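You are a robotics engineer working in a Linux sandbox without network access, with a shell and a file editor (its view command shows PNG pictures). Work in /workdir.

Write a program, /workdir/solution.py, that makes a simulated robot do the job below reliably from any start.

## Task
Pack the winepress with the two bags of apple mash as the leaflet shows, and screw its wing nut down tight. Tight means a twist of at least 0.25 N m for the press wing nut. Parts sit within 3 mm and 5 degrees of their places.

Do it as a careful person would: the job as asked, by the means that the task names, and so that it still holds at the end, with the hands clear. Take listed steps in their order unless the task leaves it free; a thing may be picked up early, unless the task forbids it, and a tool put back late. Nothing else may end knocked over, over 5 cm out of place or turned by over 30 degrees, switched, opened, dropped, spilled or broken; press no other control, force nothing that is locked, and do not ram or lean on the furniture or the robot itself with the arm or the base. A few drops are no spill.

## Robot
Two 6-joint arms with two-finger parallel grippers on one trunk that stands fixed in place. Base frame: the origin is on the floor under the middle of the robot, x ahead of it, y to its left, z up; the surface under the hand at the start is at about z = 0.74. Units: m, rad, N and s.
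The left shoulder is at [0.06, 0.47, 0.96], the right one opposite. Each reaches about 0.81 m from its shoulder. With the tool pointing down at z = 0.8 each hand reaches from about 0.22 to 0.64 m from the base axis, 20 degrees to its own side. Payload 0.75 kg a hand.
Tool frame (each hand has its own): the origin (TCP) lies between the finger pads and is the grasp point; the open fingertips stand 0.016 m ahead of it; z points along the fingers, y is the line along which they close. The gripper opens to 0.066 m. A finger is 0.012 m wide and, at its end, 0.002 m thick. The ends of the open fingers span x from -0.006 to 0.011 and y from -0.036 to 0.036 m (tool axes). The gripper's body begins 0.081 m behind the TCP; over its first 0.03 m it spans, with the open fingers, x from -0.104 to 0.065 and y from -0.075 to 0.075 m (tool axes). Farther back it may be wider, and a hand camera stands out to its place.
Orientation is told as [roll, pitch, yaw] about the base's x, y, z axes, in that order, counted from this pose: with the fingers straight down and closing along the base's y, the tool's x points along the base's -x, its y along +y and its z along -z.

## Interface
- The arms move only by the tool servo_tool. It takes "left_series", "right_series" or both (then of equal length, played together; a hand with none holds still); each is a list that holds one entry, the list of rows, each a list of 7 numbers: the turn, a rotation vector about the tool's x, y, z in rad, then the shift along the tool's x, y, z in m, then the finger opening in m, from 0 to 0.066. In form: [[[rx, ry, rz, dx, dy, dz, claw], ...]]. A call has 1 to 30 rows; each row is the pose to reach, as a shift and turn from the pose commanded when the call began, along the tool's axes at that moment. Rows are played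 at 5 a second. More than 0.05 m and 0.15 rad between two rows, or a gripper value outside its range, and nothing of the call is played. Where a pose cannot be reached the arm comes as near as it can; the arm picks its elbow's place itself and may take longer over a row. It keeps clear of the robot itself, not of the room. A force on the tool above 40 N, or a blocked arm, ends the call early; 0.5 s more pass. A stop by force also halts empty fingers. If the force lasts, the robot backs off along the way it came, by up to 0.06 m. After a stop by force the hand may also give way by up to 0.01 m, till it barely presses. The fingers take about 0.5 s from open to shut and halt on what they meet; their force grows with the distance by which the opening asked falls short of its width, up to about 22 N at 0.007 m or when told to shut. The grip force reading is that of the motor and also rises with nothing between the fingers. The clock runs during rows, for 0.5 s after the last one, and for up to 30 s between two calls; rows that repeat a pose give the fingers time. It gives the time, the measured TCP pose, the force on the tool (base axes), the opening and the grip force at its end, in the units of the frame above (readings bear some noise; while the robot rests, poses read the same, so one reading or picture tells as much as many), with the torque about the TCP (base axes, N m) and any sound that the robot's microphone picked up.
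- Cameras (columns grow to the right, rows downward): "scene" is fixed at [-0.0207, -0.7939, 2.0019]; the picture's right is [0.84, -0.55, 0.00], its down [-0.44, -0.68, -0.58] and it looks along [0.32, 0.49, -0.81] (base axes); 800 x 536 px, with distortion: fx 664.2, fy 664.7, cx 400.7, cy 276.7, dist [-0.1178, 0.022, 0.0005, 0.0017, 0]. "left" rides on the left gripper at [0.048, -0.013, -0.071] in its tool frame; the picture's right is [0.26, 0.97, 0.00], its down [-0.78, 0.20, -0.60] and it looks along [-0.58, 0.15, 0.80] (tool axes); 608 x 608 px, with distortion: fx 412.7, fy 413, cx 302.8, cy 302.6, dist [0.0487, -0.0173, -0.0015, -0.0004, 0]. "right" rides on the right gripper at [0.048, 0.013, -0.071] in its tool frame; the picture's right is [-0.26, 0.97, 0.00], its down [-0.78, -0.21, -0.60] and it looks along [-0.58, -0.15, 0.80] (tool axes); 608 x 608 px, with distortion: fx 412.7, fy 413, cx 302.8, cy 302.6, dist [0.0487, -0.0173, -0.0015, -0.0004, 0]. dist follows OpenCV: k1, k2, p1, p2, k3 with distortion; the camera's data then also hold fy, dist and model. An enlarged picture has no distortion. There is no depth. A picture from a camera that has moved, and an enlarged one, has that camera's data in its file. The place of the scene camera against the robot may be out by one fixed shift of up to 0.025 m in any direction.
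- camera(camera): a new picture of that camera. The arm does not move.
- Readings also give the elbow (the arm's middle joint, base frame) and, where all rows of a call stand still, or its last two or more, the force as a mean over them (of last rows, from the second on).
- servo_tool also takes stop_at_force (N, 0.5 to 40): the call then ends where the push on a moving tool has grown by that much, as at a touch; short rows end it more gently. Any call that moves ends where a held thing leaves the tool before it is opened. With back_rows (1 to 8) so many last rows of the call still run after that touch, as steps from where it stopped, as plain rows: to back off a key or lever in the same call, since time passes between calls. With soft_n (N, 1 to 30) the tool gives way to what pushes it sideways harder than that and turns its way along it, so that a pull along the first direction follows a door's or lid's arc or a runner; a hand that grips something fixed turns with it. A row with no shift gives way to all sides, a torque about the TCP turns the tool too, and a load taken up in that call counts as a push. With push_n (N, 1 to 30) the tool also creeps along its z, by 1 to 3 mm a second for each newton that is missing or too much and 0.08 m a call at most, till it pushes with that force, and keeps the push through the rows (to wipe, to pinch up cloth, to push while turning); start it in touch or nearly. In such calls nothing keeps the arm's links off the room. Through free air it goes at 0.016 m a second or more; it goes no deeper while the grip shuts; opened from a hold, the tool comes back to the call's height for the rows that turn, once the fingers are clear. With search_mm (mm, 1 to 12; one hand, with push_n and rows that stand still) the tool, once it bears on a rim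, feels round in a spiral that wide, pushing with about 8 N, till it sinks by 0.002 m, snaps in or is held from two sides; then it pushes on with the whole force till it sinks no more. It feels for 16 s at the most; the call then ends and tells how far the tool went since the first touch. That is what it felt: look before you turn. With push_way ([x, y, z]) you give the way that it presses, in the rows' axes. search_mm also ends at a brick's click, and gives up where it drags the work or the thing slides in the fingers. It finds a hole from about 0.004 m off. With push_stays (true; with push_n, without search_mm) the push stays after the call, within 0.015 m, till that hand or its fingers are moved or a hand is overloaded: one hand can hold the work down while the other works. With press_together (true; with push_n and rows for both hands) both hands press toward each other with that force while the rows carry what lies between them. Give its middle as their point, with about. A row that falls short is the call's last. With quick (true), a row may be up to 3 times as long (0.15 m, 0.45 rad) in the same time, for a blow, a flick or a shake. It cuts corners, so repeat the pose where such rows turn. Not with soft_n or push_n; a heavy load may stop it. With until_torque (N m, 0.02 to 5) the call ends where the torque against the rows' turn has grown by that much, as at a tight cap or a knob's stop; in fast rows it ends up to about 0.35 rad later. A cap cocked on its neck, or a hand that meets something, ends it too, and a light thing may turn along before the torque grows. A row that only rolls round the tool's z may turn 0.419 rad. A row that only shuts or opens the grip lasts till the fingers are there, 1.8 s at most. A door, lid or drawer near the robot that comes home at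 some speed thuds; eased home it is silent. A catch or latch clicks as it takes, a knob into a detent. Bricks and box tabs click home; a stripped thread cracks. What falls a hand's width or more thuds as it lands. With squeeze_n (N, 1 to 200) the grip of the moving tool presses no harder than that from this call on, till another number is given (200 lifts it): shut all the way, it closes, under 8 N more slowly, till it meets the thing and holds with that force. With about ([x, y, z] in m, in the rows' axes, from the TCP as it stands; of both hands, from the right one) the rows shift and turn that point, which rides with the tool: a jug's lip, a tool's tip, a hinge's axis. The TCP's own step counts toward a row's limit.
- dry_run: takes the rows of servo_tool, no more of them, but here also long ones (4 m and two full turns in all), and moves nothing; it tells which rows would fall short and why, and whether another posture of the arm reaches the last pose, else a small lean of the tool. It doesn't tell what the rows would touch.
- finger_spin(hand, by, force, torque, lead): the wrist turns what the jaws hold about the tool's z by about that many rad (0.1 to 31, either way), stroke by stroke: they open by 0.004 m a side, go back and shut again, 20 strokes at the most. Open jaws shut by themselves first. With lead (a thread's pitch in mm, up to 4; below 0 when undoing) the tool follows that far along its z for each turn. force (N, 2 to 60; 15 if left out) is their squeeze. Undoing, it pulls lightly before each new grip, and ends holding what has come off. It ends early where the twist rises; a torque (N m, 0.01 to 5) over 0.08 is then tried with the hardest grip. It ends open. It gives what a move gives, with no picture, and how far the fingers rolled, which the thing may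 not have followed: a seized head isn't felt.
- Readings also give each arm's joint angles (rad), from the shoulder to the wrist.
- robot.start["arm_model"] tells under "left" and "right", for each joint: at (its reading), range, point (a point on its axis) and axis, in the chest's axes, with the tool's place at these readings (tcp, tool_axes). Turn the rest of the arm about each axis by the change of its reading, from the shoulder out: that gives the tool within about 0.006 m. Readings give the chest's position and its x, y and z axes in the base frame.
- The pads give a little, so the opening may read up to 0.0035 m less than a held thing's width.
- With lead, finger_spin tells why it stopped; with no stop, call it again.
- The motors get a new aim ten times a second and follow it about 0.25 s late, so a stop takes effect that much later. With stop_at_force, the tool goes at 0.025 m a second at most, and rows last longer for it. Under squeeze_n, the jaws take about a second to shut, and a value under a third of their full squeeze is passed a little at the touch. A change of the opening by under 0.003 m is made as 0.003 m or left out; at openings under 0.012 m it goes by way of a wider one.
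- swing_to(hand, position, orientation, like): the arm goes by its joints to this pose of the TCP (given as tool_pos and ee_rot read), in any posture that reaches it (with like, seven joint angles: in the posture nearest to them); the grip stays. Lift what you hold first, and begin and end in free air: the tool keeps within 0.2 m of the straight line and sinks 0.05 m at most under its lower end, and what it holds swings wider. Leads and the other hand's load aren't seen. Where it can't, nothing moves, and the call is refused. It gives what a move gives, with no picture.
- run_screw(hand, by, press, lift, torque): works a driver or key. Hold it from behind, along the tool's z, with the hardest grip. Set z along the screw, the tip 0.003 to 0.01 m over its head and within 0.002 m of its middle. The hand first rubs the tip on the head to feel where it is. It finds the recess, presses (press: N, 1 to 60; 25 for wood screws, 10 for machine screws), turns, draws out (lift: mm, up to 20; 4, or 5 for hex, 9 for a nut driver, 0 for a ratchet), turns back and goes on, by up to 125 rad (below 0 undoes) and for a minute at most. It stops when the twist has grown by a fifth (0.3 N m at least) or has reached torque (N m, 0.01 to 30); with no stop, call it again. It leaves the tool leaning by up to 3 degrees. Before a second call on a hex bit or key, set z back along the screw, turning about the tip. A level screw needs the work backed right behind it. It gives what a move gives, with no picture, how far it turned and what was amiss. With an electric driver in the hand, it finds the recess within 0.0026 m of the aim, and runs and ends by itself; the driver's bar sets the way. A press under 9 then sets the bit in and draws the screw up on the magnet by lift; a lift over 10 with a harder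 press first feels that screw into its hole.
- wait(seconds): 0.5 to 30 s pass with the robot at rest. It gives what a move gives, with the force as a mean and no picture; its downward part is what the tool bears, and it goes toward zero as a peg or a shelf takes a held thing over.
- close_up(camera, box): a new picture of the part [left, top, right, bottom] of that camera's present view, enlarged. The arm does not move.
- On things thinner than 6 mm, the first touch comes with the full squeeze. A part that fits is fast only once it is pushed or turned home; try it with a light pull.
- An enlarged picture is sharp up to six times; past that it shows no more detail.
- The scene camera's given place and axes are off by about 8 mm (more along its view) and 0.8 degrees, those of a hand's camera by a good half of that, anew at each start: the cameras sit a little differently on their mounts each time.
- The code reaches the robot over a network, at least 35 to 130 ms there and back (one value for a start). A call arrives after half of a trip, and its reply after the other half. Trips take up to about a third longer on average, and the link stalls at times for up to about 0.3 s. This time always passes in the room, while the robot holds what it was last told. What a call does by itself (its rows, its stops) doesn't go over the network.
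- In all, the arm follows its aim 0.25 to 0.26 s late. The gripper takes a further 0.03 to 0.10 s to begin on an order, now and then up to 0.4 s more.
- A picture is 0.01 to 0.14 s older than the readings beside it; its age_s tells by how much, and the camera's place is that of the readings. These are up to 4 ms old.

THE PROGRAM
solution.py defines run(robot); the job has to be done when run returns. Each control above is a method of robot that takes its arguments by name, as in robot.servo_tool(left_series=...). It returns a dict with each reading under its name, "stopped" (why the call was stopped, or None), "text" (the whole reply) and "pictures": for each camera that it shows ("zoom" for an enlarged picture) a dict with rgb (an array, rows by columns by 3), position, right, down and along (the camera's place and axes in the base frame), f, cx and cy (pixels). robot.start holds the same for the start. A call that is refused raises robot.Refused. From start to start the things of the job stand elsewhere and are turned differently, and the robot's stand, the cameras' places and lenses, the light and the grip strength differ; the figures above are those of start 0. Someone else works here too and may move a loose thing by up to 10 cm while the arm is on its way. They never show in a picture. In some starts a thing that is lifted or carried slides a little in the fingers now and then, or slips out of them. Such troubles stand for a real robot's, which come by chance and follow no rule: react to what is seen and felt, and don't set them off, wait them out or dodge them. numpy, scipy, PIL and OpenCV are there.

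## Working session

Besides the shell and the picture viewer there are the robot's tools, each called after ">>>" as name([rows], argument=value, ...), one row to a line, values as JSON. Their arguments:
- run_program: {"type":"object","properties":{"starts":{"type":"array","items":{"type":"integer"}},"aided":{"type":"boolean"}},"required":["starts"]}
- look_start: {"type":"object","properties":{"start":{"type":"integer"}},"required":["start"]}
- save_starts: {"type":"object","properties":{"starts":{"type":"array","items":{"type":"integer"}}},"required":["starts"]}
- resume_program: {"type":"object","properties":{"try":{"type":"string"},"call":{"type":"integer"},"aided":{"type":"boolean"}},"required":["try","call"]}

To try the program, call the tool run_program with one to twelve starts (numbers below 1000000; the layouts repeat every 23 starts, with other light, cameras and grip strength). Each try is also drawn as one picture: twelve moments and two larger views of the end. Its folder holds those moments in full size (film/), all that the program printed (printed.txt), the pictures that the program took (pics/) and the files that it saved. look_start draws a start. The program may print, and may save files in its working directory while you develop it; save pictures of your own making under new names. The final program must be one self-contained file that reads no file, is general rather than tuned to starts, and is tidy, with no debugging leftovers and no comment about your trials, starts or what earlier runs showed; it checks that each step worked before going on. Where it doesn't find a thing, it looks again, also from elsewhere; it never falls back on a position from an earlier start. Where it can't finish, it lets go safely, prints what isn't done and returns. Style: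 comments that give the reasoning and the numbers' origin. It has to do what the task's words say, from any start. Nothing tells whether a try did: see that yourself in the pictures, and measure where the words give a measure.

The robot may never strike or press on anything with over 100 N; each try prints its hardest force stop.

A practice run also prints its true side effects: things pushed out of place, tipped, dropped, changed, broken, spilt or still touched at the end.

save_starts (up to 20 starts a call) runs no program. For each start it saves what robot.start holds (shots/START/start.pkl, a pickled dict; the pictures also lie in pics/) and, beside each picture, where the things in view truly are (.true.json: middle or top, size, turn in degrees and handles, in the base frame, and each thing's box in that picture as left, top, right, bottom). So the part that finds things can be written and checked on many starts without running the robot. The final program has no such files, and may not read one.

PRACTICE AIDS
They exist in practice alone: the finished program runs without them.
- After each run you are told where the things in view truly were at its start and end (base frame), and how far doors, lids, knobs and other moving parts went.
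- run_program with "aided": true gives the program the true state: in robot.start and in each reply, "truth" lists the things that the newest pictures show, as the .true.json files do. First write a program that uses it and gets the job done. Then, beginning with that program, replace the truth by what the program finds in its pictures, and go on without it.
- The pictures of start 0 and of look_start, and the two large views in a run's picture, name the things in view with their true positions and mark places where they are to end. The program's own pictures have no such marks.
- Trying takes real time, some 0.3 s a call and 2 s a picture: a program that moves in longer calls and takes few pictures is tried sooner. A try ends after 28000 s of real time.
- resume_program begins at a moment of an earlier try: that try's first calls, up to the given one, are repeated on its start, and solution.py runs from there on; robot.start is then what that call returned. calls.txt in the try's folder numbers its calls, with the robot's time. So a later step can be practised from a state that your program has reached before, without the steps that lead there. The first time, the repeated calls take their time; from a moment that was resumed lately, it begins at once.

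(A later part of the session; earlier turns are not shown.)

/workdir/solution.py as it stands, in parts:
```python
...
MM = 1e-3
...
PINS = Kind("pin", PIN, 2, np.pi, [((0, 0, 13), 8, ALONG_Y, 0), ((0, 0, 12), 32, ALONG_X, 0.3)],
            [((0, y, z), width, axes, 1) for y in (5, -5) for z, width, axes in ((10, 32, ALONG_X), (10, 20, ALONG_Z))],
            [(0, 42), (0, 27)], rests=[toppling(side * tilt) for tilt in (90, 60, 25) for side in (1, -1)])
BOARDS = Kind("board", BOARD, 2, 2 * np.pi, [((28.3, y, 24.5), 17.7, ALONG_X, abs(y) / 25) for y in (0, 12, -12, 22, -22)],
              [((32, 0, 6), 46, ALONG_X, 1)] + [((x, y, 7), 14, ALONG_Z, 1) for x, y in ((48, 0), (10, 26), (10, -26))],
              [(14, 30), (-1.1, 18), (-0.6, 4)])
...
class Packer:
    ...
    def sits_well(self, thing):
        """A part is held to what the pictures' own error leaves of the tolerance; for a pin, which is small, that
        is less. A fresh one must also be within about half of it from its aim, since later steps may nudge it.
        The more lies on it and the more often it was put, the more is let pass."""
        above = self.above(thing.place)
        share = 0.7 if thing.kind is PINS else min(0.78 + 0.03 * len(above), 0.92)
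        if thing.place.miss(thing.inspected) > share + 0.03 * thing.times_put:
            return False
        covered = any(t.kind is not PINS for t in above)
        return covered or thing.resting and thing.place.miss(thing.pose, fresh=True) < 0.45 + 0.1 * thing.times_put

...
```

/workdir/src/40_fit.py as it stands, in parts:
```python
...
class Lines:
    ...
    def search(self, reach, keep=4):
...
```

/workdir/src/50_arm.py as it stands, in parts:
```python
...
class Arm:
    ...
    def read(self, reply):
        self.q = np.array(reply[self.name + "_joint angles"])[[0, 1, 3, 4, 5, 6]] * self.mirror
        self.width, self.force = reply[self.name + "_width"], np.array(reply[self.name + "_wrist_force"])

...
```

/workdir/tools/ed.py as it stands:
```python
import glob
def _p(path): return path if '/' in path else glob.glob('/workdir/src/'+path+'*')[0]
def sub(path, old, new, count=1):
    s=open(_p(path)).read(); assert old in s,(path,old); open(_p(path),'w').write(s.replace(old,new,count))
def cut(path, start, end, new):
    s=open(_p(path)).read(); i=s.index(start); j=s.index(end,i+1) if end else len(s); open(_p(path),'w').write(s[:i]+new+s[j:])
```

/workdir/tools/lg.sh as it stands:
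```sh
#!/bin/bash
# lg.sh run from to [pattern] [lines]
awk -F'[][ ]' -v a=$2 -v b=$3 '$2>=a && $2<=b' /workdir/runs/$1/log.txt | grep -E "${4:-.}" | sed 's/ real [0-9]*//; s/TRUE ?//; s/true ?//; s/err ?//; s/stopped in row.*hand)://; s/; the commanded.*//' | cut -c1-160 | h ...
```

```bash
cd /workdir && tools/lg.sh 052_start1071 1054 3000 "." 400 | cut -c1-170 | grep -v FIT | tail -60; cat runs/052_start1071/printed.txt | tail; cat src/75_crank.py
```

```text
[1371 2068]   crank 6 F 0.0: angle 186 went 4.5 twist 0.06 [4.7 3.  1.9]
[1372 2069]   crank 6 F 0.0: angle 186 went 0.0 twist 0.04 [3.8 2.6 0.8]
[1373 2071]   crank 6 F 1.5: angle 177 went 9.0 twist 0.06 [4.3 1.5 0.2]
[1374 2072]   crank 6 F 0.0: angle 172 went 5.0 twist 0.01 [1.1 0.5 2.2]
[1375 2073]   crank 6 F 0.0: angle 170 went 2.2 twist 0.04 [ 0.3 -1.   1.4]
[1376 2074]   crank 6 F 1.5: angle 162 went 7.8 twist 0.12 [-3.2 -4.4 -1.1]
[1377 2075]   crank 6 F 0.0: angle 160 went 2.2 twist 0.00 [1.1 0.4 2.4]
[1378 2077]   crank 6 F 1.5: angle 152 went 8.0 twist 0.13 [-2.7 -3.8 -0.7]
[1379 2078]   crank 6 F 0.0: angle 149 went 2.5 twist 0.16 [-2.5 -4.3  0.5]
[1380 2079]   crank 6 F 1.5: angle 143 went 6.2 twist 0.19 [-1.6 -4.6 -0.5]
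[1381 2080]   crank 6 F 0.0: angle 143 went 0.0 twist 0.17 [-2.5 -4.2  0. ]
[1382 2081]   crank 6 F 1.5: angle 137 went 6.2 twist 0.11 [ 0.  -2.6  0.2]
[1383 2082]   crank 6 F 0.0: angle 134 went 3.3 twist 0.15 [-1.9 -3.3  0.6]
[1384 2084]   crank 6 F 1.5: angle 124 went 9.0 twist 0.16 [-3.3 -3.1  0.6]
[1385 2085]   crank 6 F 0.0: angle 119 went 5.3 twist 0.18 [-3.7 -3.3  0.7]
[1386 2086]   crank 6 F 0.0: angle 115 went 4.5 twist 0.21 [-4.5 -3.4 -1.2]
[1387 2087]   crank 6 F 0.0: angle 111 went 3.3 twist 0.18 [-3.1 -3.2 -0.9]
[1388 2089]   crank 6 F 1.5: angle 106 went 5.5 twist 0.19 [-2.3 -3.8 -0.6]
[1389 2090]   crank 6 F 1.5: angle 99 went 6.5 twist 0.18 [-2.5 -3.6 -1.1]
[1390 2091]   crank 6 F 0.0: angle 95 went 4.7 twist 0.21 [-3.  -4.  -1.1]
[1391 2092]   crank 6 F 0.0: angle 90 went 4.3 twist 0.21 [-3.4 -3.7 -0.6]
[1392 2093]   crank 6 F 0.0: angle 87 went 3.5 twist 0.22 [-3.8 -3.5 -1.3]
[1393 2095]   crank 6 F 1.5: angle 82 went 4.5 twist 0.24 [-4.4 -3.8 -2.2]
[1394 2096]   crank 6 F 1.5: angle 78 went 4.5 twist 0.23 [-3.6 -4.8 -1. ]
[1395 2097]   crank 6 F 1.5: angle 72 went 6.0 twist 0.09 [-1.4 -2.3  0.7]
[1396 2098]   crank 6 F 1.5: angle 65 went 6.5 twist 0.24 [-4.6 -4.8 -1.3]
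[1397 2100]   crank 6 F 0.0: angle 61 went 4.3 twist 0.13 [-2.5 -3.6 -0.6]
[1403 2110]   crank 6 F 0.0: angle 237 went 6.7 twist 0.22 [4.9 3.4 0.1]
[1404 2112]   crank 6 F 0.0: angle 232 went 5.7 twist 0.24 [5.5 4.  0.7]
[1405 2113]   crank 6 F 0.0: angle 226 went 5.3 twist 0.21 [5.1 3.3 1.3]
[1406 2114]   crank 6 F 0.0: angle 220 went 5.7 twist 0.21 [5.7 3.6 1.1]
[1407 2115]   crank 6 F 0.0: angle 215 went 5.3 twist 0.17 [5.3 4.  2.5]
[1408 2117]   crank 6 F 0.0: angle 212 went 3.5 twist 0.18 [5.8 3.7 2.2]
[1409 2118]   crank 6 F 0.0: angle 208 went 3.5 twist 0.15 [5.2 3.6 1.7]
[1410 2119]   crank 6 F 0.0: angle 207 went 1.2 twist 0.19 [6.6 3.9 2. ]
[1411 2120]   crank 6 F 1.5: angle 204 went 3.3 twist 0.17 [6.  3.4 2.4]
[1412 2121]   crank 6 F 3.0: angle 199 went 4.2 twist 0.14 [5.5 3.  0.1]
[1413 2122]   crank 6 F 3.0: angle 195 went 4.8 twist 0.24 [9.3 3.5 2.2]
[1414 2124]   crank 6 F 3.0: angle 195 went -0.5 twist 0.20 [8.  3.2 2.4]
[1415 2125]   crank 6 F 4.5: angle 193 went 2.5 twist 0.24 [ 5.8 -1.6  6.3]
[1416 2126]   crank 6 F 6.0: angle 192 went 0.8 twist 0.27 [ 7.5 -0.7  2. ]
[1417 2128]   crank 6 F 7.5: angle 189 went 3.0 twist 0.31 [ 9.7 -0.1  1.9]
[1418 2129]   crank 6 F 9.0: angle 187 went 2.2 twist 0.40 [12.3 -0.8  2.4]
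[1419 2130]   crank 6 F 10.5: angle 186 went 0.3 twist 0.40 [11.2 -2.1  1.1]
[1420 2132]   crank 6 F 12.0: angle 186 went 0.8 twist 0.49 [10.1 -6.3  6.7]
[1421 2133]   crank 6 F 13.5: angle 183 went 3.0 twist 0.55 [10.7 -7.8  7.3]
[1427 2141] NUT f581 right lean 24 448 0.92 z 205.4 yaw 39 []
[1427 2141] checkpoint 1427
[1436 2165] EXAMINE [ 0.51 -0.07  0.87] 3
[1436 2165] PUT f585 block True 177 0.88 <-2.9 -0.1 -0.0 | 0.0 0.0 -1.3> 
[1436 2165] PUT f587 board True 178 0.85 <0.5 -0.3 0.0 | 0.0 -0.0 -0.1> 
[1436 2165] PUT f589 basket half True 574 0.79 <-0.4 0.6 0.1 | -0.0 -0.0 -0.5> 
[1436 2165] PUT f591 block True 153 0.93 <0.3 -0.1 -0.0 | 0.0 0.0 -1.3> 
[1436 2165] PUT f593 basket half True 849 0.82 <0.4 -0.3 0.0 | -0.0 0.0 -0.2> 
[1436 2165] PUT f595 pin True 132 0.88 <1.4 -0.6 -0.0 | -0.0 -0.0 -1.0> 
[1436 2165] PUT f597 pin True 74 0.81 <-0.3 0.1 -0.0 | 0.0 -0.0 0.2> 
[1436 2165] CHECKED
[1436 2165] checkpoint 1436
[1437 2165] checkpoint 1437
[1441 2181] done cpu 215
Trying again: the right arm fell short of its goal.
The wing nut is tight, at about 0.45 N m.


# ---------------------------------------------------------------- screwing the nut down

WING = 24.9 * MM                    # height of the wings' axis above the nut's underside
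LEVER = 42 * MM                     # where the finger pushes a wing: just inside its knob
PITCH = 1.8 * MM                    # of the spindle's thread
SEAT = TABLE + 206 * MM             # top of the upper blocks
STROKE_END = 60 * DEG               # a stroke runs from 60 degrees before the near side to 120 after it
TIGHT = 0.40                        # N m: well over the 0.25 asked, and short of dragging the blocks round


class Crank:
    """Turns the nut by pushing a wing round with the shut fingertips, half a turn at a stroke and
    always on the side towards the arm. The press is too far off for a hand to stand upright over
    it, but this way the hand may lean. `way` is 1 to screw down and -1 to undo; angles count from
    the far side of the spindle and fall as the finger goes on."""

    def __init__(self, bench, nut, way):
        self.bench, self.nut, self.way, self.height = bench, nut, way, nut.pose[2, 3]
        self.axis, offers = bench.press.pose[:3, 3] * (1, 1, 0), []
        for arm in bench.arms:
            self.heading = np.arctan2(*(self.axis - arm.base[:3, 3])[1::-1])
            for lean in np.arange(0, 53, 4):
                for roll in np.arange(0, 360, 45):
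                    self.rot = about(2, self.heading) @ about(1, -lean * DEG) @ DOWN @ about(2, roll * DEG)
                    tools = self.tools(STROKE_END + np.arange(-1, 16) * 15 * DEG)
                    tools = np.vstack([tools, backed(tools[::-1], 50 * MM)])
                    cost = strain(arm, tools[:, None])[0] + (lean / 30) ** 2 + abs(arm.joints(tools)[0, 5]) / 10
                    if cost < np.inf and carry(tools, arm.palm.corners)[..., 2].min() > self.height + 20 * MM:
                        offers.append((cost, arm, self.rot, self.heading))
        if not offers:
            raise Trouble("no hand reaches round the wing nut")
        _, self.arm, self.rot, self.heading = min(offers, key=lambda offer: offer[0])
        self.idle = []              # (angle, twist read) while the nut runs freely: the arm's own friction

    def wing(self, angles):
        """The direction of a wing at these angles, and the way back along its path."""
        axes = about(2, self.heading + self.way * np.asarray(angles))
        return axes[..., 0], self.way * axes[..., 1]

    def tools(self, angles):
        """The tool's poses that touch a wing at these angles from behind, 12 mm from the tip.
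        There the wing's axis and the fingers' are 12 mm apart."""
        out = self.wing(angles)[0]
        touch = self.axis + LEVER * out + (self.height + WING) * UP - self.way * 12 * MM * unit(np.cross(self.rot[:, 2], out))
        return pose(touch - self.rot @ (PAD[0], 0, 2 * MM), self.rot)

    def see_nut(self, angles):
        """Find the nut's height and turn, from above both ends of the stroke."""
        bench, arm, nut, views = self.bench, self.arm, self.nut, []
        for angle in angles:
            bench.travel(arm, arm.joints(backed(self.tools(STROKE_END + angle), 70 * MM)))
            views += bench.views_of_press(arm, nut)
        results = []
        for yaw in np.arange(9) * 20 * DEG:
            nut.expect(flat(*self.axis[:2], self.height, yaw), spread_of(0.5, 3, 0.5, 10))
            results.append((np.prod(support(fit(views, [nut], (10, 4, 1.5)), nut)), nut.pose))
        nut.expect(max(results, key=lambda result: result[0])[1])
        self.height = nut.pose[2, 3]
        if support(fit(views, [nut], (1.5,)), nut)[1] < 0.55:
            bench.lose(nut)
            raise Trouble("the wing nut is not seen on the spindle")

    def begin(self):
        self.bench.park(self.arm.twin)
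        self.arm.opening = 0
        self.see_nut((0, np.pi))
        self.engage()

    def finish(self):
        self.disengage()
        self.see_nut((np.pi, 0))

    def engage(self):
        """Come down well behind the wing that is next."""
        arm, wing = self.arm, self.way * (yaw_of(self.nut.pose) - self.heading)
        self.angle = STROKE_END + (wing - STROKE_END - 10 * DEG) % np.pi + 45 * DEG
        arm.slide_to(backed(self.tools(self.angle), 50 * MM), 0.5)
        arm.slide_to(self.tools(self.angle), 0.25, free=False)
        self.advance(30 * DEG)

    def disengage(self):
        self.arm.slide_to(self.tools(self.angle + 25 * DEG), 0.15, free=False)
        self.arm.slide_to(backed(self.arm.tool(self.arm.goal), 50 * MM), 0.4)

    def advance(self, by, force=0.0, **options):
        """Move the finger on from where it is, with `force` on top. Returns how far it went."""
        arm, before = self.arm, self.angle
        path = arm.joints(self.tools(np.linspace(before, before - by, int(by / (8 * DEG)) + 2)[1:]))
        arm.follow(path - force * jacobian(path[-1]).T @ self.wing(before - by)[1] / STIFFNESS, 0.2, free=False, **options)
        angles = before + np.arange(-by / DEG - 20, 20, 0.25) * DEG
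        self.angle = angles[norm((self.tools(angles) - arm.tool())[:, :3, 3]).argmin()]
        return before - self.angle

    def push(self, by, force=0.0, **options):
        """Push the wing on, beginning a new stroke if need be. Returns how far it went, and the twist read."""
        if self.angle < STROKE_END + 5 * DEG:
            self.disengage()
            self.engage()
        went = self.advance(min(by, self.angle - STROKE_END + 5 * DEG), force, **options)
        self.height = max(self.height - self.way * PITCH * went / (2 * np.pi), SEAT)
        self.nut.expect(flat(*self.axis[:2], self.height, self.heading + self.way * self.angle))
        return went, LEVER * self.arm.force @ self.wing(self.angle)[1]

    def edge_on(self):
        """Go on in steps so short that the arm can't strip the thread, pushing harder by degrees
        where the nut holds back. Yields how far each went, and the twist less the arm's friction."""
        force = 0.0
        for _ in range(240):
            went, twist = self.push(6 * DEG, force)
            nearby = [idle for angle, idle in self.idle if abs(angle - self.angle) < 25 * DEG]
            yield went, twist - np.clip(np.median(nearby or [0.2]), 0.1, 0.3)
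            force = force + 1.5 if went < 3.5 * DEG else max(force - 1.5 * (went > 6 * DEG), 0)
            if force > 30:
                raise Trouble("the finger is stuck at the wing nut")
        raise Trouble("the wing nut does not come tight")

    def screw_down(self):
        self.begin()
        # Till the last turn the steps are long, with a stop in case the pile is higher than it should be.
        while self.height > SEAT + 1.2 * PITCH:
            _, twist = self.push(40 * DEG, stop_at_force=15)
            self.idle.append((self.angle, twist))
        twist = next(twist for went, twist in self.edge_on() if twist > TIGHT and went < 6 * DEG)
        self.finish()
        if self.height > SEAT + 3 * MM:
            raise Trouble("the wing nut is held up above the blocks")
        return twist

    def undo(self, height):
        self.begin()
        loose = max(self.height, SEAT) + PITCH / 6
        next(step for step in self.edge_on() if self.height > loose)
        while self.height < height:
            self.push(40 * DEG, stop_at_force=15)
        self.finish()
```

```bash
cd /workdir && cat src/65_plan.py | sed -n 1,220p
```

```text
# ---------------------------------------------------------------- choosing grasps

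LOOK = 70 * MM                      # the hand looks at a part from this far back along its fingers
LIFT = 18 * MM
ROOMY, NARROW = 14 * MM, 5 * MM     # how much wider than a part the fingers open, with and without room


def backed(tools, by):
    return tools @ flat(z=-by)


def strain(arm, tools, reserve=0.0):
    """What it costs the arm to take up all of these poses [pose, grasp]: nothing well inside its
    range, more with a nearly straight elbow or wrist, where friction tells most, and inf beyond."""
    q = arm.joints(np.array(tools))
    cost = (np.maximum(1.1 - q[..., 2], 0) / 0.4) ** 2 + (np.maximum(0.6 - q[..., 4], 0) / 0.35) ** 2
    cost += (np.maximum(0.8 - q[..., 2], 0) / 0.12) ** 2
    cost += (np.maximum(abs(q[..., 5]) - 2.6, 0) / 0.3) ** 2 + (np.maximum(q[..., 4] - 1.8, 0) / 0.3) ** 2
    steady = abs(np.diff(q, axis=0)).max(-1).max(0) < 1.5
    return np.where(reachable(q, reserve).all(0) & steady, cost.max(0), np.inf)


def tightness(gap):
    return np.inf if gap < 0 else 4 * max(1 - gap / (5 * MM), 0) ** 2 + 6 * (gap < SNUG)


def lift_of(kind):
    return LIFT + (24 * MM if kind is PINS else 0)      # a pin's prongs have to leave their holes


def leaning(tools, most):
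    """What it costs that the hand leans: the part pivots sooner, and a camera that gets down to the
    level of the fingertips sees little. It stands 30 degrees off the fingers, towards the tool's x."""
    lean, sight = (np.arccos(np.clip(-tools[..., 2, :3] @ way, -1, 1)) for way in (UP, (-0.5, 0, 0.87)))
    return np.where(lean < most, 0.7 * (lean / (40 * DEG)) ** 2 + (np.maximum(sight - 55 * DEG, 0) / (18 * DEG)) ** 2, np.inf)


def pick_strain(arm, kind, tools, reserve=0.0):
    return strain(arm, [backed(tools, LOOK), tools, shifted(tools, lift_of(kind) * UP)], reserve) + leaning(tools, 90 * DEG)


def rest_cost(arm, kind, attitude):
    """What it costs to set a part down so with each grasp; the hand's body has to stay clear of the table."""
    tools = pose(rot=attitude) @ kind.grasps
    clear = carry(tools, arm.palm.corners)[..., 2].min(1) > (kind.shape.corners @ attitude[2]).min() + 12 * MM
    return np.where(clear, leaning(tools, 70 * DEG), np.inf)


def place_strain(arm, place, turned_by, grasps, reserve=0.0):
    tools = [place.target(turned_by, out, up) @ grasps for out, up in (*place.kind.way, (0, 0))]
    twists = (15 * DEG, 30 * DEG, 45 * DEG) if place.kind is NUTS else ()       # to start its thread
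    tools += [place.target(turned_by - twist) @ grasps for twist in twists]
    return strain(arm, tools + [backed(tools[-1], LOOK)], reserve) + leaning(tools[0], (62 + 12 * reserve) * DEG)


def reach_gap(room, kind, at, grasp, opening, held=False):
    """The least gap as open fingers go to or come from a part at this pose. If they hold it
    already, they are known to fit round it, wherever a measured grasp may put them."""
    q = room.arm.joints(np.array([backed(at @ grasp, by) for by in (0, 0.012, 0.03, 0.05, LOOK)]))
    return room.clearance(q, min(opening, WIDE_OPEN), between_fingers=[] if held else [Body(kind.shape, at)], far=6 * MM).min()


def place_gap(room, place, turned_by, grasp, width, held=False):
    kind = place.kind
    tools = np.array([place.target(turned_by, out, up) @ grasp for out, up in (*kind.way, (0, 0))])
    gap = room.clearance(between(room.arm.joints(tools), 0.04), width, far=6 * MM).min()
    return gap if gap < -2 * MM else min(gap, reach_gap(room, kind, place.target(turned_by), grasp, width + NARROW, held))


def cheapest(offers, surcharge, tries=150):
    """The (cost, offer) with the least sum of its known cost and a surcharge that is slow to work out."""
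    best = np.inf, None
    for cost, *offer in sorted(offers, key=lambda o: o[0])[:tries]:
        if cost >= best[0]:
            break
        best = min(best, (cost + surcharge(*offer), offer), key=lambda b: b[0])
    return best


class Planner:
    """Weighs the ways of bringing one of some things to one of some places."""

    def __init__(self, bench, things, places, doubt=0):
        """`doubt` scatters the grasps' costs, so that one that has failed is not chosen again and again."""
        self.bench, self.things, self.places, self.kind = bench, things, places, places[0].kind
        self.costs = self.kind.costs + doubt * bench.chance.random(len(self.kind.costs))
        self.place_cost, self.pick_cost = lru_cache(None)(self.place_cost), lru_cache(None)(self.pick_cost)
        # For each arm and grasp that can serve a place: (cost, arm, grasp's number, place, turn).
        self.endings, self.meant = [], None
        for arm in bench.arms:
            for place in places:
                for turned_by in place.turns:
                    costs = self.costs + place_strain(arm, place, turned_by, self.kind.grasps)
                    self.endings += [(costs[k], arm, k, place, turned_by) for k in np.flatnonzero((costs < np.inf) & self.kind.true)]

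    def place_cost(self, arm, k, place, turned_by):
        room = self.bench.room(arm, [t for t in self.things if t.place is place or t is arm.load])
        return tightness(place_gap(room, place, turned_by, self.kind.grasps[k], self.kind.widths[k]))

    def pick_cost(self, arm, k, thing):
        room, kind = self.bench.room(arm, [thing]), self.kind
        return tightness(reach_gap(room, kind, thing.pose, kind.grasps[k], kind.widths[k] + NARROW + 2 * MM))

    def pick(self, limit, reserve=0.0):
        """(arm, grasp's number, thing): for one move if that costs less than the limit, else for the first of two,
        between which the part is set down nearer to the press or changes hands. The part and its
        place are chosen so that the next part can still reach the other place. With a `reserve`, any grasp will do."""
        kind = self.kind
        strains = {(arm, thing): np.where(kind.usual | (reserve > 0 or not thing.upright),
                                          pick_strain(arm, kind, thing.pose @ kind.grasps, reserve), np.inf)
                   for arm in self.bench.arms for thing in self.things}

        def surcharge(arm, k, thing, place, turned_by):
            cost = self.place_cost(arm, k, place, turned_by)
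            return cost if cost == np.inf else cost + self.pick_cost(arm, k, thing)

        taken = {thing.place for thing in self.things}
        moves = {(thing, place): cheapest([(cost + 0.5 * strains[arm, thing][k], arm, k, thing, place, turned_by)
                                           for cost, arm, k, to, turned_by in self.endings if to is place], surcharge, tries=250)
                 for thing in self.things for place in self.places if thing.place is place or place not in taken and not thing.place}
        cheap = {pair: cost for pair, (cost, _) in moves.items() if cost < limit}
        if cheap:
            pair = min(cheap, key=lambda pair: 1.1 * cheap[pair] + min([20] + [cheap[p] for p in cheap if not {*p} & {*pair}]))
            self.meant = pair[1]
            return moves[pair][1][:3]
        resting = np.min([rest_cost(self.bench.arms[0], kind, attitude) + index // 2 * 2 for index, (attitude, _) in enumerate(kind.rests)], 0)
        offers = [(self.costs[k] + min(resting[k], 8) + 0.5 * costs[k], arm, k, thing)
                  for (arm, thing), costs in strains.items() for k in np.flatnonzero(costs < np.inf)]
        return cheapest(offers, self.pick_cost, tries=600)[1]

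    def place(self, arm):
        """(place, turn) for the part as it now lies in the hand, or None."""
        grasp, room = inv(arm.grip), self.bench.room(arm, [arm.load])
        taken = {thing.place for thing in self.things if thing is not arm.load}
        offers = [(place_strain(arm, place, turned_by, grasp[None], 0.6)[0] + 5 * (place is not self.meant), place, turned_by)
                  for place in self.places if place not in taken for turned_by in place.turns]
        return cheapest(offers, lambda place, turned_by: tightness(place_gap(room, place, turned_by, grasp, arm.width, True) + 2 * MM))[1]

    def free_spots(self, arm, attitude, fall):
        """Poses on the table, with their costs, at which this hand can set its load down in that way."""
        kind, area, berth = self.kind, self.bench.area, (25 if self.kind is PINS else 10) * MM
        x, y, yaw = (v.ravel() for v in np.meshgrid(np.arange(area[0] + 0.04, 0.66, 0.02), np.arange(-0.45, 0.45, 0.02),
                                                    np.arange(24) * 15 * DEG))
        # Where the fingertips reach lower than the part, it is let go that much above the table.
        tips = np.vstack([apply(tip.pose, tip.shape.corners) for tip in arm.fingers(inv(arm.grip), FINGER_TIPS, width=arm.width + ROOMY)])
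        foot = np.r_[(attitude @ kind.shape.middle)[:2], min((kind.shape.corners @ attitude[2]).min(), (tips @ attitude[2]).min() - 3 * MM)]
        poses = pose(np.c_[x, y, np.full(x.size, TABLE)], about(2, yaw)) @ pose(-foot, attitude)
        costs = pick_strain(arm, kind, poses @ inv(arm.grip))
        costs += 2 * norm(poses[:, :2, 3] - arm.load.pose[:2, 3]) + 3 * norm(poses[:, :2, 3] - self.bench.press.pose[:2, 3])
        poses, costs = poses[costs < np.inf], costs[costs < np.inf]
        for points in (kind.shape.cloud(30 * MM)[::4], kind.shape.cloud(14 * MM)):
            spread = carry(poses, np.vstack([points, apply(fall, points)]))
            free = (spread[..., 0].min(1) > area[0] + 0.02) & (gaps_to(spread, self.bench.bodies([arm.load]), berth + MM) > berth)
            poses, costs = poses[free], costs[free]
        # There has to be room above too: under the dish a part would fit, but not the hand.
        roomy = norm(carry(poses @ fall, kind.shape.middle[None])[:, 0, :2] - self.bench.press.pose[:2, 3]) > 0.12 + berth
        return poses[roomy], costs[roomy]

    def stopover(self, arm, attitude, fall):
        """A free spot where the held part can be set down and taken up again for its place. Failing
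        that, the one most easily reached, from where it can be moved on once more; or None."""
        kind, room, (poses, down) = self.kind, self.bench.room(arm), self.free_spots(arm, attitude, fall)
        landed = poses @ fall

        @lru_cache(None)
        def set_down(n):
            return tightness(reach_gap(room, kind, poses[n], inv(arm.grip), arm.width + ROOMY, True))

        def take_up(n, taker, k, bodies):
            return tightness(reach_gap(Room(taker, bodies, self.bench.area), kind, landed[n], kind.grasps[k], kind.widths[k] + ROOMY))

        def surcharge(n, taker, k):
            return np.inf if set_down(n) == np.inf else set_down(n) + take_up(n, taker, k, room.bodies)

        # Of the spots for each way onward, the easiest are tried closely and the rest ever more thinly.
        onward, served, sample = [], 0, (np.arange(30) ** 1.8).astype(int)
        for cost, taker, k, place, turned_by in sorted(self.endings, key=lambda ending: ending[0]):
            if served == 20 or not len(poses) or landed[0, 2, 2] > 0.9 and not kind.usual[k]:
                continue
            costs = cost + down + pick_strain(taker, kind, landed @ kind.grasps[k])
            if costs.min() < np.inf and take_up(costs.argmin(), taker, k, []) < np.inf and self.place_cost(taker, k, place, turned_by) < np.inf:
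                costs += self.place_cost(taker, k, place, turned_by)
                onward += [(costs[n], n, taker, k) for n in np.argsort(costs)[sample[sample < len(costs)]] if costs[n] < np.inf]
                served += 1
        nearer = [(down[n], n) for n in np.argsort(down)[::7]]
        offer = cheapest(onward, surcharge, tries=400)[1] or cheapest(nearer, set_down, tries=400)[1]
        return offer and poses[offer[0]]

    def meeting(self, giver):
        """(pose in mid-air, grasp's number) for the other hand to take the part over, or None.
        Best is a grasp with which it can go on to a place; else one with which it can stand it up."""
        kind, taker, chance = self.kind, giver.twin, np.random.default_rng(0)
        spots = chance.uniform((0.24, -0.12, TABLE + 0.16), (0.5, 0.12, TABLE + 0.5), (12000, 3))
        given = pose(spots, Rotation.from_quat(chance.normal(size=(len(spots), 4))).as_matrix())
        giving = strain(giver, [given, backed(given, LOOK)]) + 5 * (spots[:, 2] - TABLE)
        given, giving = given[giving < np.inf], giving[giving < np.inf]
        poses, onward = given @ giver.grip, np.where(kind.usual & kind.true, kind.costs + 12, np.inf)
        for cost, arm, k, place, turned_by in sorted(self.endings, key=lambda ending: ending[0])[:300]:
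            if arm is taker and kind.usual[k]:
                onward[k] = min(onward[k], cost + self.place_cost(arm, k, place, turned_by))
        onward += leaning(kind.grasps, 90 * DEG)

        def surcharge(n, k):
            cost = 0
            for arm, grasp, width, other, tool in ((taker, kind.grasps[k], kind.widths[k], giver, given[n]),
                                                   (giver, inv(giver.grip), giver.width, taker, poses[n] @ kind.grasps[k])):
                hand = other.bodies(other.joints(tool), kind.widths[k] if other is taker else None)
                room = Room(arm, self.bench.bodies([giver.load]) + hand, self.bench.area)
                cost += 2 * tightness(reach_gap(room, kind, poses[n], grasp, width + NARROW + 2 * MM, arm is giver) - MM)
            return cost

        offers = []
        for k in np.flatnonzero(onward < np.inf):
            taken = poses @ kind.grasps[k]
            costs = onward[k] + giving + strain(taker, [backed(taken, LOOK), taken])
            offers += [(costs[n], n, k) for n in np.argsort(costs)[:9:4] if costs[n] < np.inf]
        offer = cheapest(offers, surcharge, tries=600)[1]
        return offer and (poses[offer[0]], offer[1])
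```

```bash
cd /workdir && sed -n 60,244p src/50_arm.py
```

```text
    """The steps between postures, each as a share of what one row may move."""
    tool = forward(q)[2]
    cosine = ((tool[1:, :3, :3] * tool[:-1, :3, :3]).sum((1, 2)) - 1) / 2
    return np.maximum(norm(np.diff(tool[:, :3, 3], axis=0)) / 0.05, np.arccos(np.clip(cosine, -1, 1)) / 0.15)


def between(path, spacing):
    """The path through joint space, filled in so that no joint steps farther than `spacing`."""
    legs = [np.linspace(a, b, int(abs(b - a).max() / spacing) + 2)[1:] for a, b in zip(path, path[1:])]
    return np.vstack([path[:1], *legs])


class Arm:
    """One arm: where its tool truly is for a reading, and how to get it to a pose despite friction.
    Joint angles are kept as read, mirrored for the left arm so that one model serves both."""

    def __init__(self, robot, name):
        self.robot, self.name, self.side = robot, name, 1 if name == "left" else -1
        self.mirror = np.array([-self.side, 1, 1, -self.side, 1, -self.side])
        self.shoulder = pose((0.06, 0.47 * self.side, 0.96))
        # Parked, the hand is over the plinth. From there it can swing on, folded so as to pass the pole
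        # at the plinth's back, and stretch out behind the robot.
        self.parked, *self.retreat = np.array([(-1.7 * self.side, -0.4, 1.97, 0, 1.57, 0), (-2.8 * self.side, -0.4, 1.97, 0, 1.57, 0),
                                               (-2.8 * self.side, 0.35, 1.5, 0, 1.1, 0)])
        self.read(robot.start)
        stated = Rotation.from_euler("xyz", robot.start[name + "_ee_rot"]).as_matrix() @ np.diag([-1, 1, -1])
        self.given_mount = inv(pose(robot.start[name + "_tool_pos"], stated)) @ stated_pose(robot.start["pictures"][name])
        # What the readings get wrong: six joint offsets, the pose of the base, that of the camera.
        self.errors, self.sightings = np.zeros(18), []
        self.fix = np.eye(4)                # what the latest picture adds to that, good only nearby
        self.opening, self.load, self.grip = WIDE_OPEN, None, np.eye(4)
        self.goal, self.way, self.learnt = self.q.copy(), np.zeros(6), np.zeros((2, 6))
        self.palm, self.sent, self.twin = palm_shape(self.side), None, None
        self.anchored = self.watching = False

    def read(self, reply):
        self.q = np.array(reply[self.name + "_joint angles"])[[0, 1, 3, 4, 5, 6]] * self.mirror
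        self.width, self.force = reply[self.name + "_width"], np.array(reply[self.name + "_wrist_force"])

    # -- the calibrated model

    @property
    def base(self):
        return self.fix @ self.shoulder @ step(self.errors[6:12])

    @property
    def mount(self):
        return self.given_mount @ step(self.errors[12:])

    def tool(self, q=None):
        return self.base @ forward((self.q if q is None else q) + self.errors[:6])[2]

    def joints(self, tool):
        return inverse(inv(self.base) @ tool) - self.errors[:6]

    def calibrate(self):
        """Fit the errors to the sightings: (reading, camera pose, information), where a sighting
        without a reading is that of the camera against its own fingers."""
        spread = np.r_[[0.05] * 6, 0.03, 0.03, 0.004, 0.006, 0.006, 0.03, [0.007] * 3, [0.012] * 3]
        floor = np.diag(np.r_[[0.5 * MM] * 3, [0.1 * DEG] * 3] ** 2)
        roots = [np.linalg.inv(np.linalg.cholesky(np.linalg.inv(information + np.eye(6)) + floor))
                 for _, _, information in self.sightings]

        def misses(e):
            base, mount = self.shoulder @ step(e[6:12]), self.given_mount @ step(e[12:])
            rows = [root @ step_of(inv(seen) @ (mount if q is None else base @ forward(q + e[:6])[2] @ mount))
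                    for (q, seen, _), root in zip(self.sightings, roots)]
            return np.concatenate(rows + [e / spread])

        self.errors = least_squares(misses, self.errors, x_scale=spread, loss="soft_l1", f_scale=2.0).x
        self.fix = np.eye(4)
        return norm(misses(self.errors)[:-18].reshape(-1, 6))

    def fingers(self, frame, shapes=FAT_FINGERS, rough=None, width=None):
        return [Body(shapes[side], frame @ flat(y=side * (width or self.width) / 2), rough=rough) for side in (1, -1)]

    def bodies(self, q=None, width=None):
        """The arm as the other one has to reckon with it, and as it may stand in a camera's way."""
        q = self.q if q is None else q
        tool, (elbow, wrist, _) = self.tool(q), forward(q + self.errors[:6])
        chain = [*apply(self.base, [(0, 0, -0.2), (0, 0, 0), elbow, wrist]), apply(tool, (0, 0, -0.15))]
        parts = self.fingers(tool, width=width) + [Body(self.palm, tool)]
        for a, b in zip(chain, chain[1:]):
            axis = unit(b - a)
            across = unit(np.cross(axis, (0.6, 0.8, 0.01)))
            parts.append(Body(limb_shape(round(norm(b - a), 2)), pose(a, np.c_[across, np.cross(axis, across), axis])))
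        return parts

    # -- moving

    def lead(self, q, way):
        """How far the command has to run ahead of joints that move the given way (-1 or 1 each).
        Sag and friction were measured by stepping the joints to and fro; at the shoulder both
        grow with the weight's moment. What a move shows beyond that is kept in `learnt`."""
        elbow, wrist, _ = forward(q)
        moment = 6.7 * UPPER * np.sin(q[1] + KINK) + 10.9 * np.hypot(*wrist[:2])
        sag = np.array([0, 0.002 + 0.0032 * moment, 0.0055, 0, 0, 0])
        friction = np.array([0.003, 0.005 + 0.0011 * moment, 0.008, 0.003, 0.004, 0.003])
        return way * friction - sag + self.learnt[(way > 0).astype(int), np.arange(6)]

    def anchor(self):
        """Rows count from the commanded pose, which is not told at the start or after a stop.
        A swing to where the arm already is makes it known."""
        self.goal, self.way = self.q.copy(), np.zeros(6)
        self.learnt[:] = 0
        aim = self.q + self.lead(self.q, self.way)
        self.sent = self.shoulder @ forward(aim)[2]
        angles = Rotation.from_matrix(self.sent[:3, :3] @ np.diag([-1, 1, -1])).as_euler("xyz")
        try:
            self.read(self.robot.swing_to(hand=self.name, position=self.sent[:3, 3].tolist(), orientation=angles.tolist(),
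                                          like=np.insert(aim * self.mirror, 2, 0).tolist()))
            self.anchored = True
        except self.robot.Refused:
            self.anchored = False

    def play(self, tools, **options):
        """Send commanded poses as rows. Returns why the robot stopped, if it did."""
        for first in range(0, len(tools), 30):
            rows = [np.r_[np.roll(step_of(inv(self.sent) @ t), 3), self.opening].tolist() for t in tools[first:first + 30]]
            try:
                reply = self.robot.servo_tool(**{self.name + "_series": [rows]}, **options)
            except self.robot.Refused as refusal:
                return str(refusal)
            self.read(reply)
            self.twin.read(reply)           # an arm that holds still creeps by millimetres
            self.sent = tools[first:first + 30][-1]
            if reply["stopped"] or "out of reach" in reply["text"]:
                self.goal, self.way, self.anchored = self.q.copy(), np.zeros(6), False
                self.sent = self.shoulder @ forward(self.q)[2]
                return reply["stopped"]
        return None

    def follow(self, path, pace=0.8, free=True, **options):
        """Run through joint waypoints, easing in and out. `pace` is a share of the top speed; a
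        move that is not `free` may end in touch, so its end says nothing about friction."""
        fine = between(np.vstack([self.goal, path]), 0.02)
        run = np.r_[0, np.cumsum(strides(fine) + 1e-9)]
        count = int(run[-1] / pace + 2 * min(run[-1] / pace, 1)) + 1
        speeds = np.minimum(np.minimum(np.arange(count) + 1, count - np.arange(count)), 3)
        stations = np.stack([np.interp(np.cumsum(speeds) / speeds.sum() * run[-1], run, joint) for joint in fine.T], 1)
        aims, turned_at, before = [inverse(inv(self.shoulder) @ self.sent)], self.q.copy(), self.q
        self.learnt *= np.exp(-run[-1] / 20)
        for q in stations:
            going = abs(q - turned_at) > 0.6 * COUNT
            self.way, turned_at = np.where(going, np.sign(q - turned_at), self.way), np.where(going, q, turned_at)
            aim = q + self.lead(q, self.way)
            aims += list(np.linspace(aims[-1], aim, int(strides(np.array([aims[-1], aim]))[0] / 0.96) + 2)[1:])
        stopped = self.play(self.shoulder @ forward(np.array(aims[1:] + aims[-1:]))[2], **options)
        if stopped:
            raise Trouble(f"the {self.name} arm was stopped: {stopped}")
        self.goal, short = stations[-1], stations[-1] - self.q
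        if not self.anchored or free and abs(short).max() > 0.045:      # more than friction: the command was cut short
            self.anchor()
            if abs(short).max() > 0.08:
                raise Trouble(f"the {self.name} arm fell short of its goal")
        elif free:
            moved, row = abs(self.q - before) > 1.5 * COUNT, (self.way > 0).astype(int)
            self.learnt[row, np.arange(6)] += np.clip(short, -0.01, 0.01)
            self.learnt[1 - row, np.arange(6)] += 0.5 * moved * np.clip(short, -0.01, 0.01)
            self.learnt = np.clip(self.learnt, -0.025, 0.025)

    def line(self, end, start=None):
        """Joint waypoints for a straight move of the tool, or None if it can't be made."""
        start = self.tool(self.goal) if start is None else start
        shift, swing = end[:3, 3] - start[:3, 3], turn_of(end[:3, :3] @ start[:3, :3].T)
        shares = np.linspace(0, 1, int(max(norm(shift) / 0.01, norm(swing) / 0.05)) + 2)[:, None]
        path = self.joints(pose(start[:3, 3] + shares * shift, Rotation.from_rotvec(shares * swing).as_matrix() @ start[:3, :3]))
        return path if reachable(path, 1).all() and abs(np.diff(path, axis=0)).max() < 0.5 else None

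    def slide_to(self, end, pace=0.3, within=None, free=True, bearing=BEARING):
        """Move the tool straight to a pose and, if asked, creep on till it reads `within` of it
        or bears on something with that force."""
        path = self.line(end)
        if path is None:
            raise Trouble(f"the {self.name} arm can't reach there")
        self.follow(path[1:], pace, free)
        for _ in range(4 if within else 0):
            miss = step_of(inv(end) @ self.tool())
            if norm(miss[:3]) + 0.04 * norm(miss[3:]) < within or norm(self.force) > bearing:
                break
            self.follow(path[-1:], pace)

    def set_fingers(self, opening, **options):
        self.opening = float(np.clip(opening, 0, WIDE_OPEN))
        self.play(np.array([self.sent] * 3), **options)
```

```bash
cd /workdir && cp -r src bak/15 && cat > /tmp/bagmiss.py <<'E'
import re,glob,sys,numpy as np
from collections import defaultdict
res=defaultdict(list)
for d in sorted(glob.glob('runs/04[3-6]_start*')+glob.glob('runs/05[23]_start*')):
    try: L=open(d+'/log.txt').read().splitlines()
    except: continue
    cur=None
    for l in L:
        if 'EXAMINE' in l: cur=[]
        m=re.search(r'PUT f\d+ (.*?) (True|False) \d+ (\S+) <(\S+) (\S+) (\S+) \| (\S+) (\S+) (\S+)>',l)
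        if m and cur is not None and m[2]=='True' and float(m[3])>0.6: cur.append((m[1],[float(x) for x in m.groups()[3:]]))
        if 'CHECKED' in l and cur is not None:
            kinds={k for k,_ in cur}
            stage='nut/blocks' if 'block' in kinds else 'boards' if 'board' in kinds else 'pins' if 'pin' in kinds else 'baskets' if 'basket half' in kinds else 'bags'
            for k,v in cur:
                if k=='bag': res[k,stage].append(max(np.hypot(v[0]+0.5,v[1])/3,abs(v[5])/5))
                if k=='basket half': res[k,stage].append(max(np.hypot(v[0],v[1])/3,abs(v[5])/5))
            cur=None
for k,a in sorted(res.items()):
    a=np.array(a); print(k,len(a),np.percentile(a,[50,80,90,95,99,100]).round(2),'>0.81:',(a>0.81).sum(),'>0.87:',(a>0.87).sum(),'>0.93:',(a>0.93).sum())
E
python3 /tmp/bagmiss.py; grep -n "BEARING =" src/*; cat tools/build.py
```

```text
('bag', 'bags') 160 [0.28 0.44 0.51 0.57 0.74 0.83] >0.81: 1 >0.87: 0 >0.93: 0
('bag', 'baskets') 144 [0.33 0.5  0.58 0.66 0.78 1.08] >0.81: 1 >0.87: 1 >0.93: 1
('bag', 'boards') 2 [0.42 0.43 0.44 0.44 0.44 0.44] >0.81: 0 >0.87: 0 >0.93: 0
('bag', 'pins') 191 [0.38 0.52 0.67 0.71 1.28 1.45] >0.81: 7 >0.87: 5 >0.93: 4
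('basket half', 'baskets') 142 [0.28 0.42 0.46 0.52 0.97 1.27] >0.81: 2 >0.87: 2 >0.93: 2
('basket half', 'boards') 140 [0.26 0.37 0.46 0.48 0.73 0.92] >0.81: 1 >0.87: 1 >0.93: 0
('basket half', 'nut/blocks') 415 [0.24 0.36 0.45 0.52 0.91 0.98] >0.81: 6 >0.87: 5 >0.93: 4
('basket half', 'pins') 190 [0.27 0.39 0.47 0.54 0.74 2.15] >0.81: 2 >0.87: 2 >0.93: 2
src/50_arm.py:13:BEARING = 11                        # N: friction alone reads less
"""build.py [dev file ...]: concatenates src/*.py (and development hooks) into solution.py"""
import glob,sys
open('/workdir/solution.py','w').write(''.join(open(f).read() for f in sorted(glob.glob('/workdir/src/*.py'))+sys.argv[1:]))
```

```bash
cd /workdir && python3 - <<'E'
import sys; sys.path.insert(0,'/workdir/tools')
from ed import *
sub('80','''        The more lies on it and the more often it was put, the more is let pass."""
        above = self.above(thing.place)
        share = 0.7 if thing.kind is PINS else min(0.78 + 0.03 * len(above), 0.92)
''','''        The more often it was put and the more lies on it, the more is let pass. Pins and boards don't count
        there: it is they that may have pushed the basket askew."""
        above = self.above(thing.place)
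        share = 0.7 if thing.kind is PINS else min(0.78 + 0.03 * sum(t.kind not in (PINS, BOARDS) for t in above), 0.92)
''')
sub('65','''        # Where the fingertips reach lower than the part, it is let go that much above the table.
''','''        # Where the fingertips reach lower than the part, it is let go above the table: on it they would jam as they open.
''')
sub('65','(tips @ attitude[2]).min() - 3 * MM)]','(tips @ attitude[2]).min() - 4.5 * MM)]')
E
python3 tools/build.py && wc solution.py && python3 -c "import ast;ast.parse(open('solution.py').read())" && sed -n 1,60p solution.py && grep -n -i -E "trial|start [0-9]|debug|TODO|hook|open\(|pickle|earlier run|batch" solution.py; awk 'length>150' solution.py | wc -l
```

```text
  2781  19608 153694 solution.py
"""Packs the winepress as its leaflet shows and screws the wing nut down.

The order is: two bags, two basket halves, two pins, two half boards, two blocks across the boards'
cleats, two blocks across those, and the wing nut.

Every thing has a solid model whose edges are fitted to the pictures. The scene camera finds the
things roughly. The arms' readings are out by degrees, so each arm is first calibrated by looking at
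the press. A part is then taken and led into its place under the hand's camera, while the other hand
watches from the side. It is measured once it is let go, and again when its step is finished. What
slips, is moved or sits badly is looked for and put right before the work goes on.

Numbers are in m, rad and N unless they are scaled by MM or DEG. The sizes of the things and of the
fingers were measured in pictures; the hand's body and the limits of a move are the task sheet's.
"""
from functools import lru_cache

import cv2
import numpy as np
from scipy import ndimage
from scipy.optimize import least_squares
from scipy.sparse.csgraph import dijkstra
from scipy.spatial import ConvexHull
from scipy.spatial.transform import Rotation

MM = 1e-3
DEG = np.pi / 180
TABLE = 0.74                        # height of the work top, from the task sheet
UP = np.array([0.0, 0.0, 1.0])


# ---------------------------------------------------------------- poses (4 x 4 matrices)

def turn(vector):
    return cv2.Rodrigues(np.asarray(vector, float))[0]


def turn_of(rot):
    return Rotation.from_matrix(rot).as_rotvec()


def about(axis, angle):
    """Rotations about x, y or z (axis 0, 1, 2) for an array of angles."""
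    out, i, j = np.zeros(np.shape(angle) + (3, 3)), (axis + 1) % 3, (axis + 2) % 3
    out[..., axis, axis] = 1
    out[..., i, i] = out[..., j, j] = np.cos(angle)
    out[..., j, i], out[..., i, j] = np.sin(angle), -np.sin(angle)
    return out


def pose(at=(0, 0, 0), rot=np.eye(3)):
    out = np.zeros(np.shape(at)[:-1] + (4, 4))
    out[..., :3, :3], out[..., :3, 3], out[..., 3, 3] = rot, at, 1
    return out


def flat(x=0.0, y=0.0, z=0.0, yaw=0.0):
    return pose((x, y, z), about(2, yaw))


def inv(t):
1840:            trial = Body(thing.shape, thing.pose, spread_of(5, 1, 1, 4), thing.rough)
1841:            count, share = support(fit([view], [trial] + as_hiders(self.bodies([thing])), (8, 4)), trial)
0
```

```bash
cd /workdir && cat > /tmp/unused.py <<'E'
import ast,re,collections
src=open('solution.py').read(); tree=ast.parse(src)
names=collections.Counter()
for n in ast.walk(tree):
    if isinstance(n,ast.Name) and isinstance(n.ctx,ast.Load): names[n.id]+=1
    if isinstance(n,ast.Attribute) and isinstance(n.ctx,ast.Load): names[n.attr]+=1
defs=[]
for n in ast.walk(tree):
    if isinstance(n,(ast.FunctionDef,ast.ClassDef)): defs.append((n.name,n.lineno))
    if isinstance(n,ast.Name) and isinstance(n.ctx,ast.Store): defs.append((n.id,n.lineno))
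    if isinstance(n,ast.Attribute) and isinstance(n.ctx,ast.Store): defs.append((n.attr,n.lineno))
    if isinstance(n,(ast.Import,ast.ImportFrom)):
        for a in n.names: defs.append(((a.asname or a.name).split('.')[0],n.lineno))
print([(d,l) for d,l in defs if not names[d] and d not in('_','__init__','run')])
# unused arguments
for f in ast.walk(tree):
    if isinstance(f,ast.FunctionDef):
        used={n.id for n in ast.walk(f) if isinstance(n,ast.Name)}
        un=[a.arg for a in f.args.args if a.arg not in used and a.arg!='self']
        if un: print(f.name,f.lineno,un)
# undefined globals
import builtins,symtable
top={s.get_name() for s in symtable.symtable(src,'s','exec').get_symbols() if s.is_assigned() or s.is_imported() or s.is_namespace()}
def walk(t):
    for s in t.get_symbols():
        if s.is_global() and s.get_name() not in top and not hasattr(builtins,s.get_name()): print('UNDEFINED',t.get_name(),s.get_name())
    for c in t.get_children(): walk(c)
walk(symtable.symtable(src,'s','exec'))
E
python3 /tmp/unused.py; rm -rf runs/0[0-4]*/pics 2>/dev/null; df -h . | tail -1
```

```text
[]
surcharge 2301 ['_']
/dev/vda        252G   49G   33G  60% /
```

```bash
cd /workdir && sed -i 's/\btrial\b/probe/g' src/70_bench.py && python3 tools/build.py && grep -n "probe" solution.py && cp solution.py bak/final_A.py
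```

```text
1840:            probe = Body(thing.shape, thing.pose, spread_of(5, 1, 1, 4), thing.rough)
1841:            count, share = support(fit([view], [probe] + as_hiders(self.bodies([thing])), (8, 4)), probe)
```

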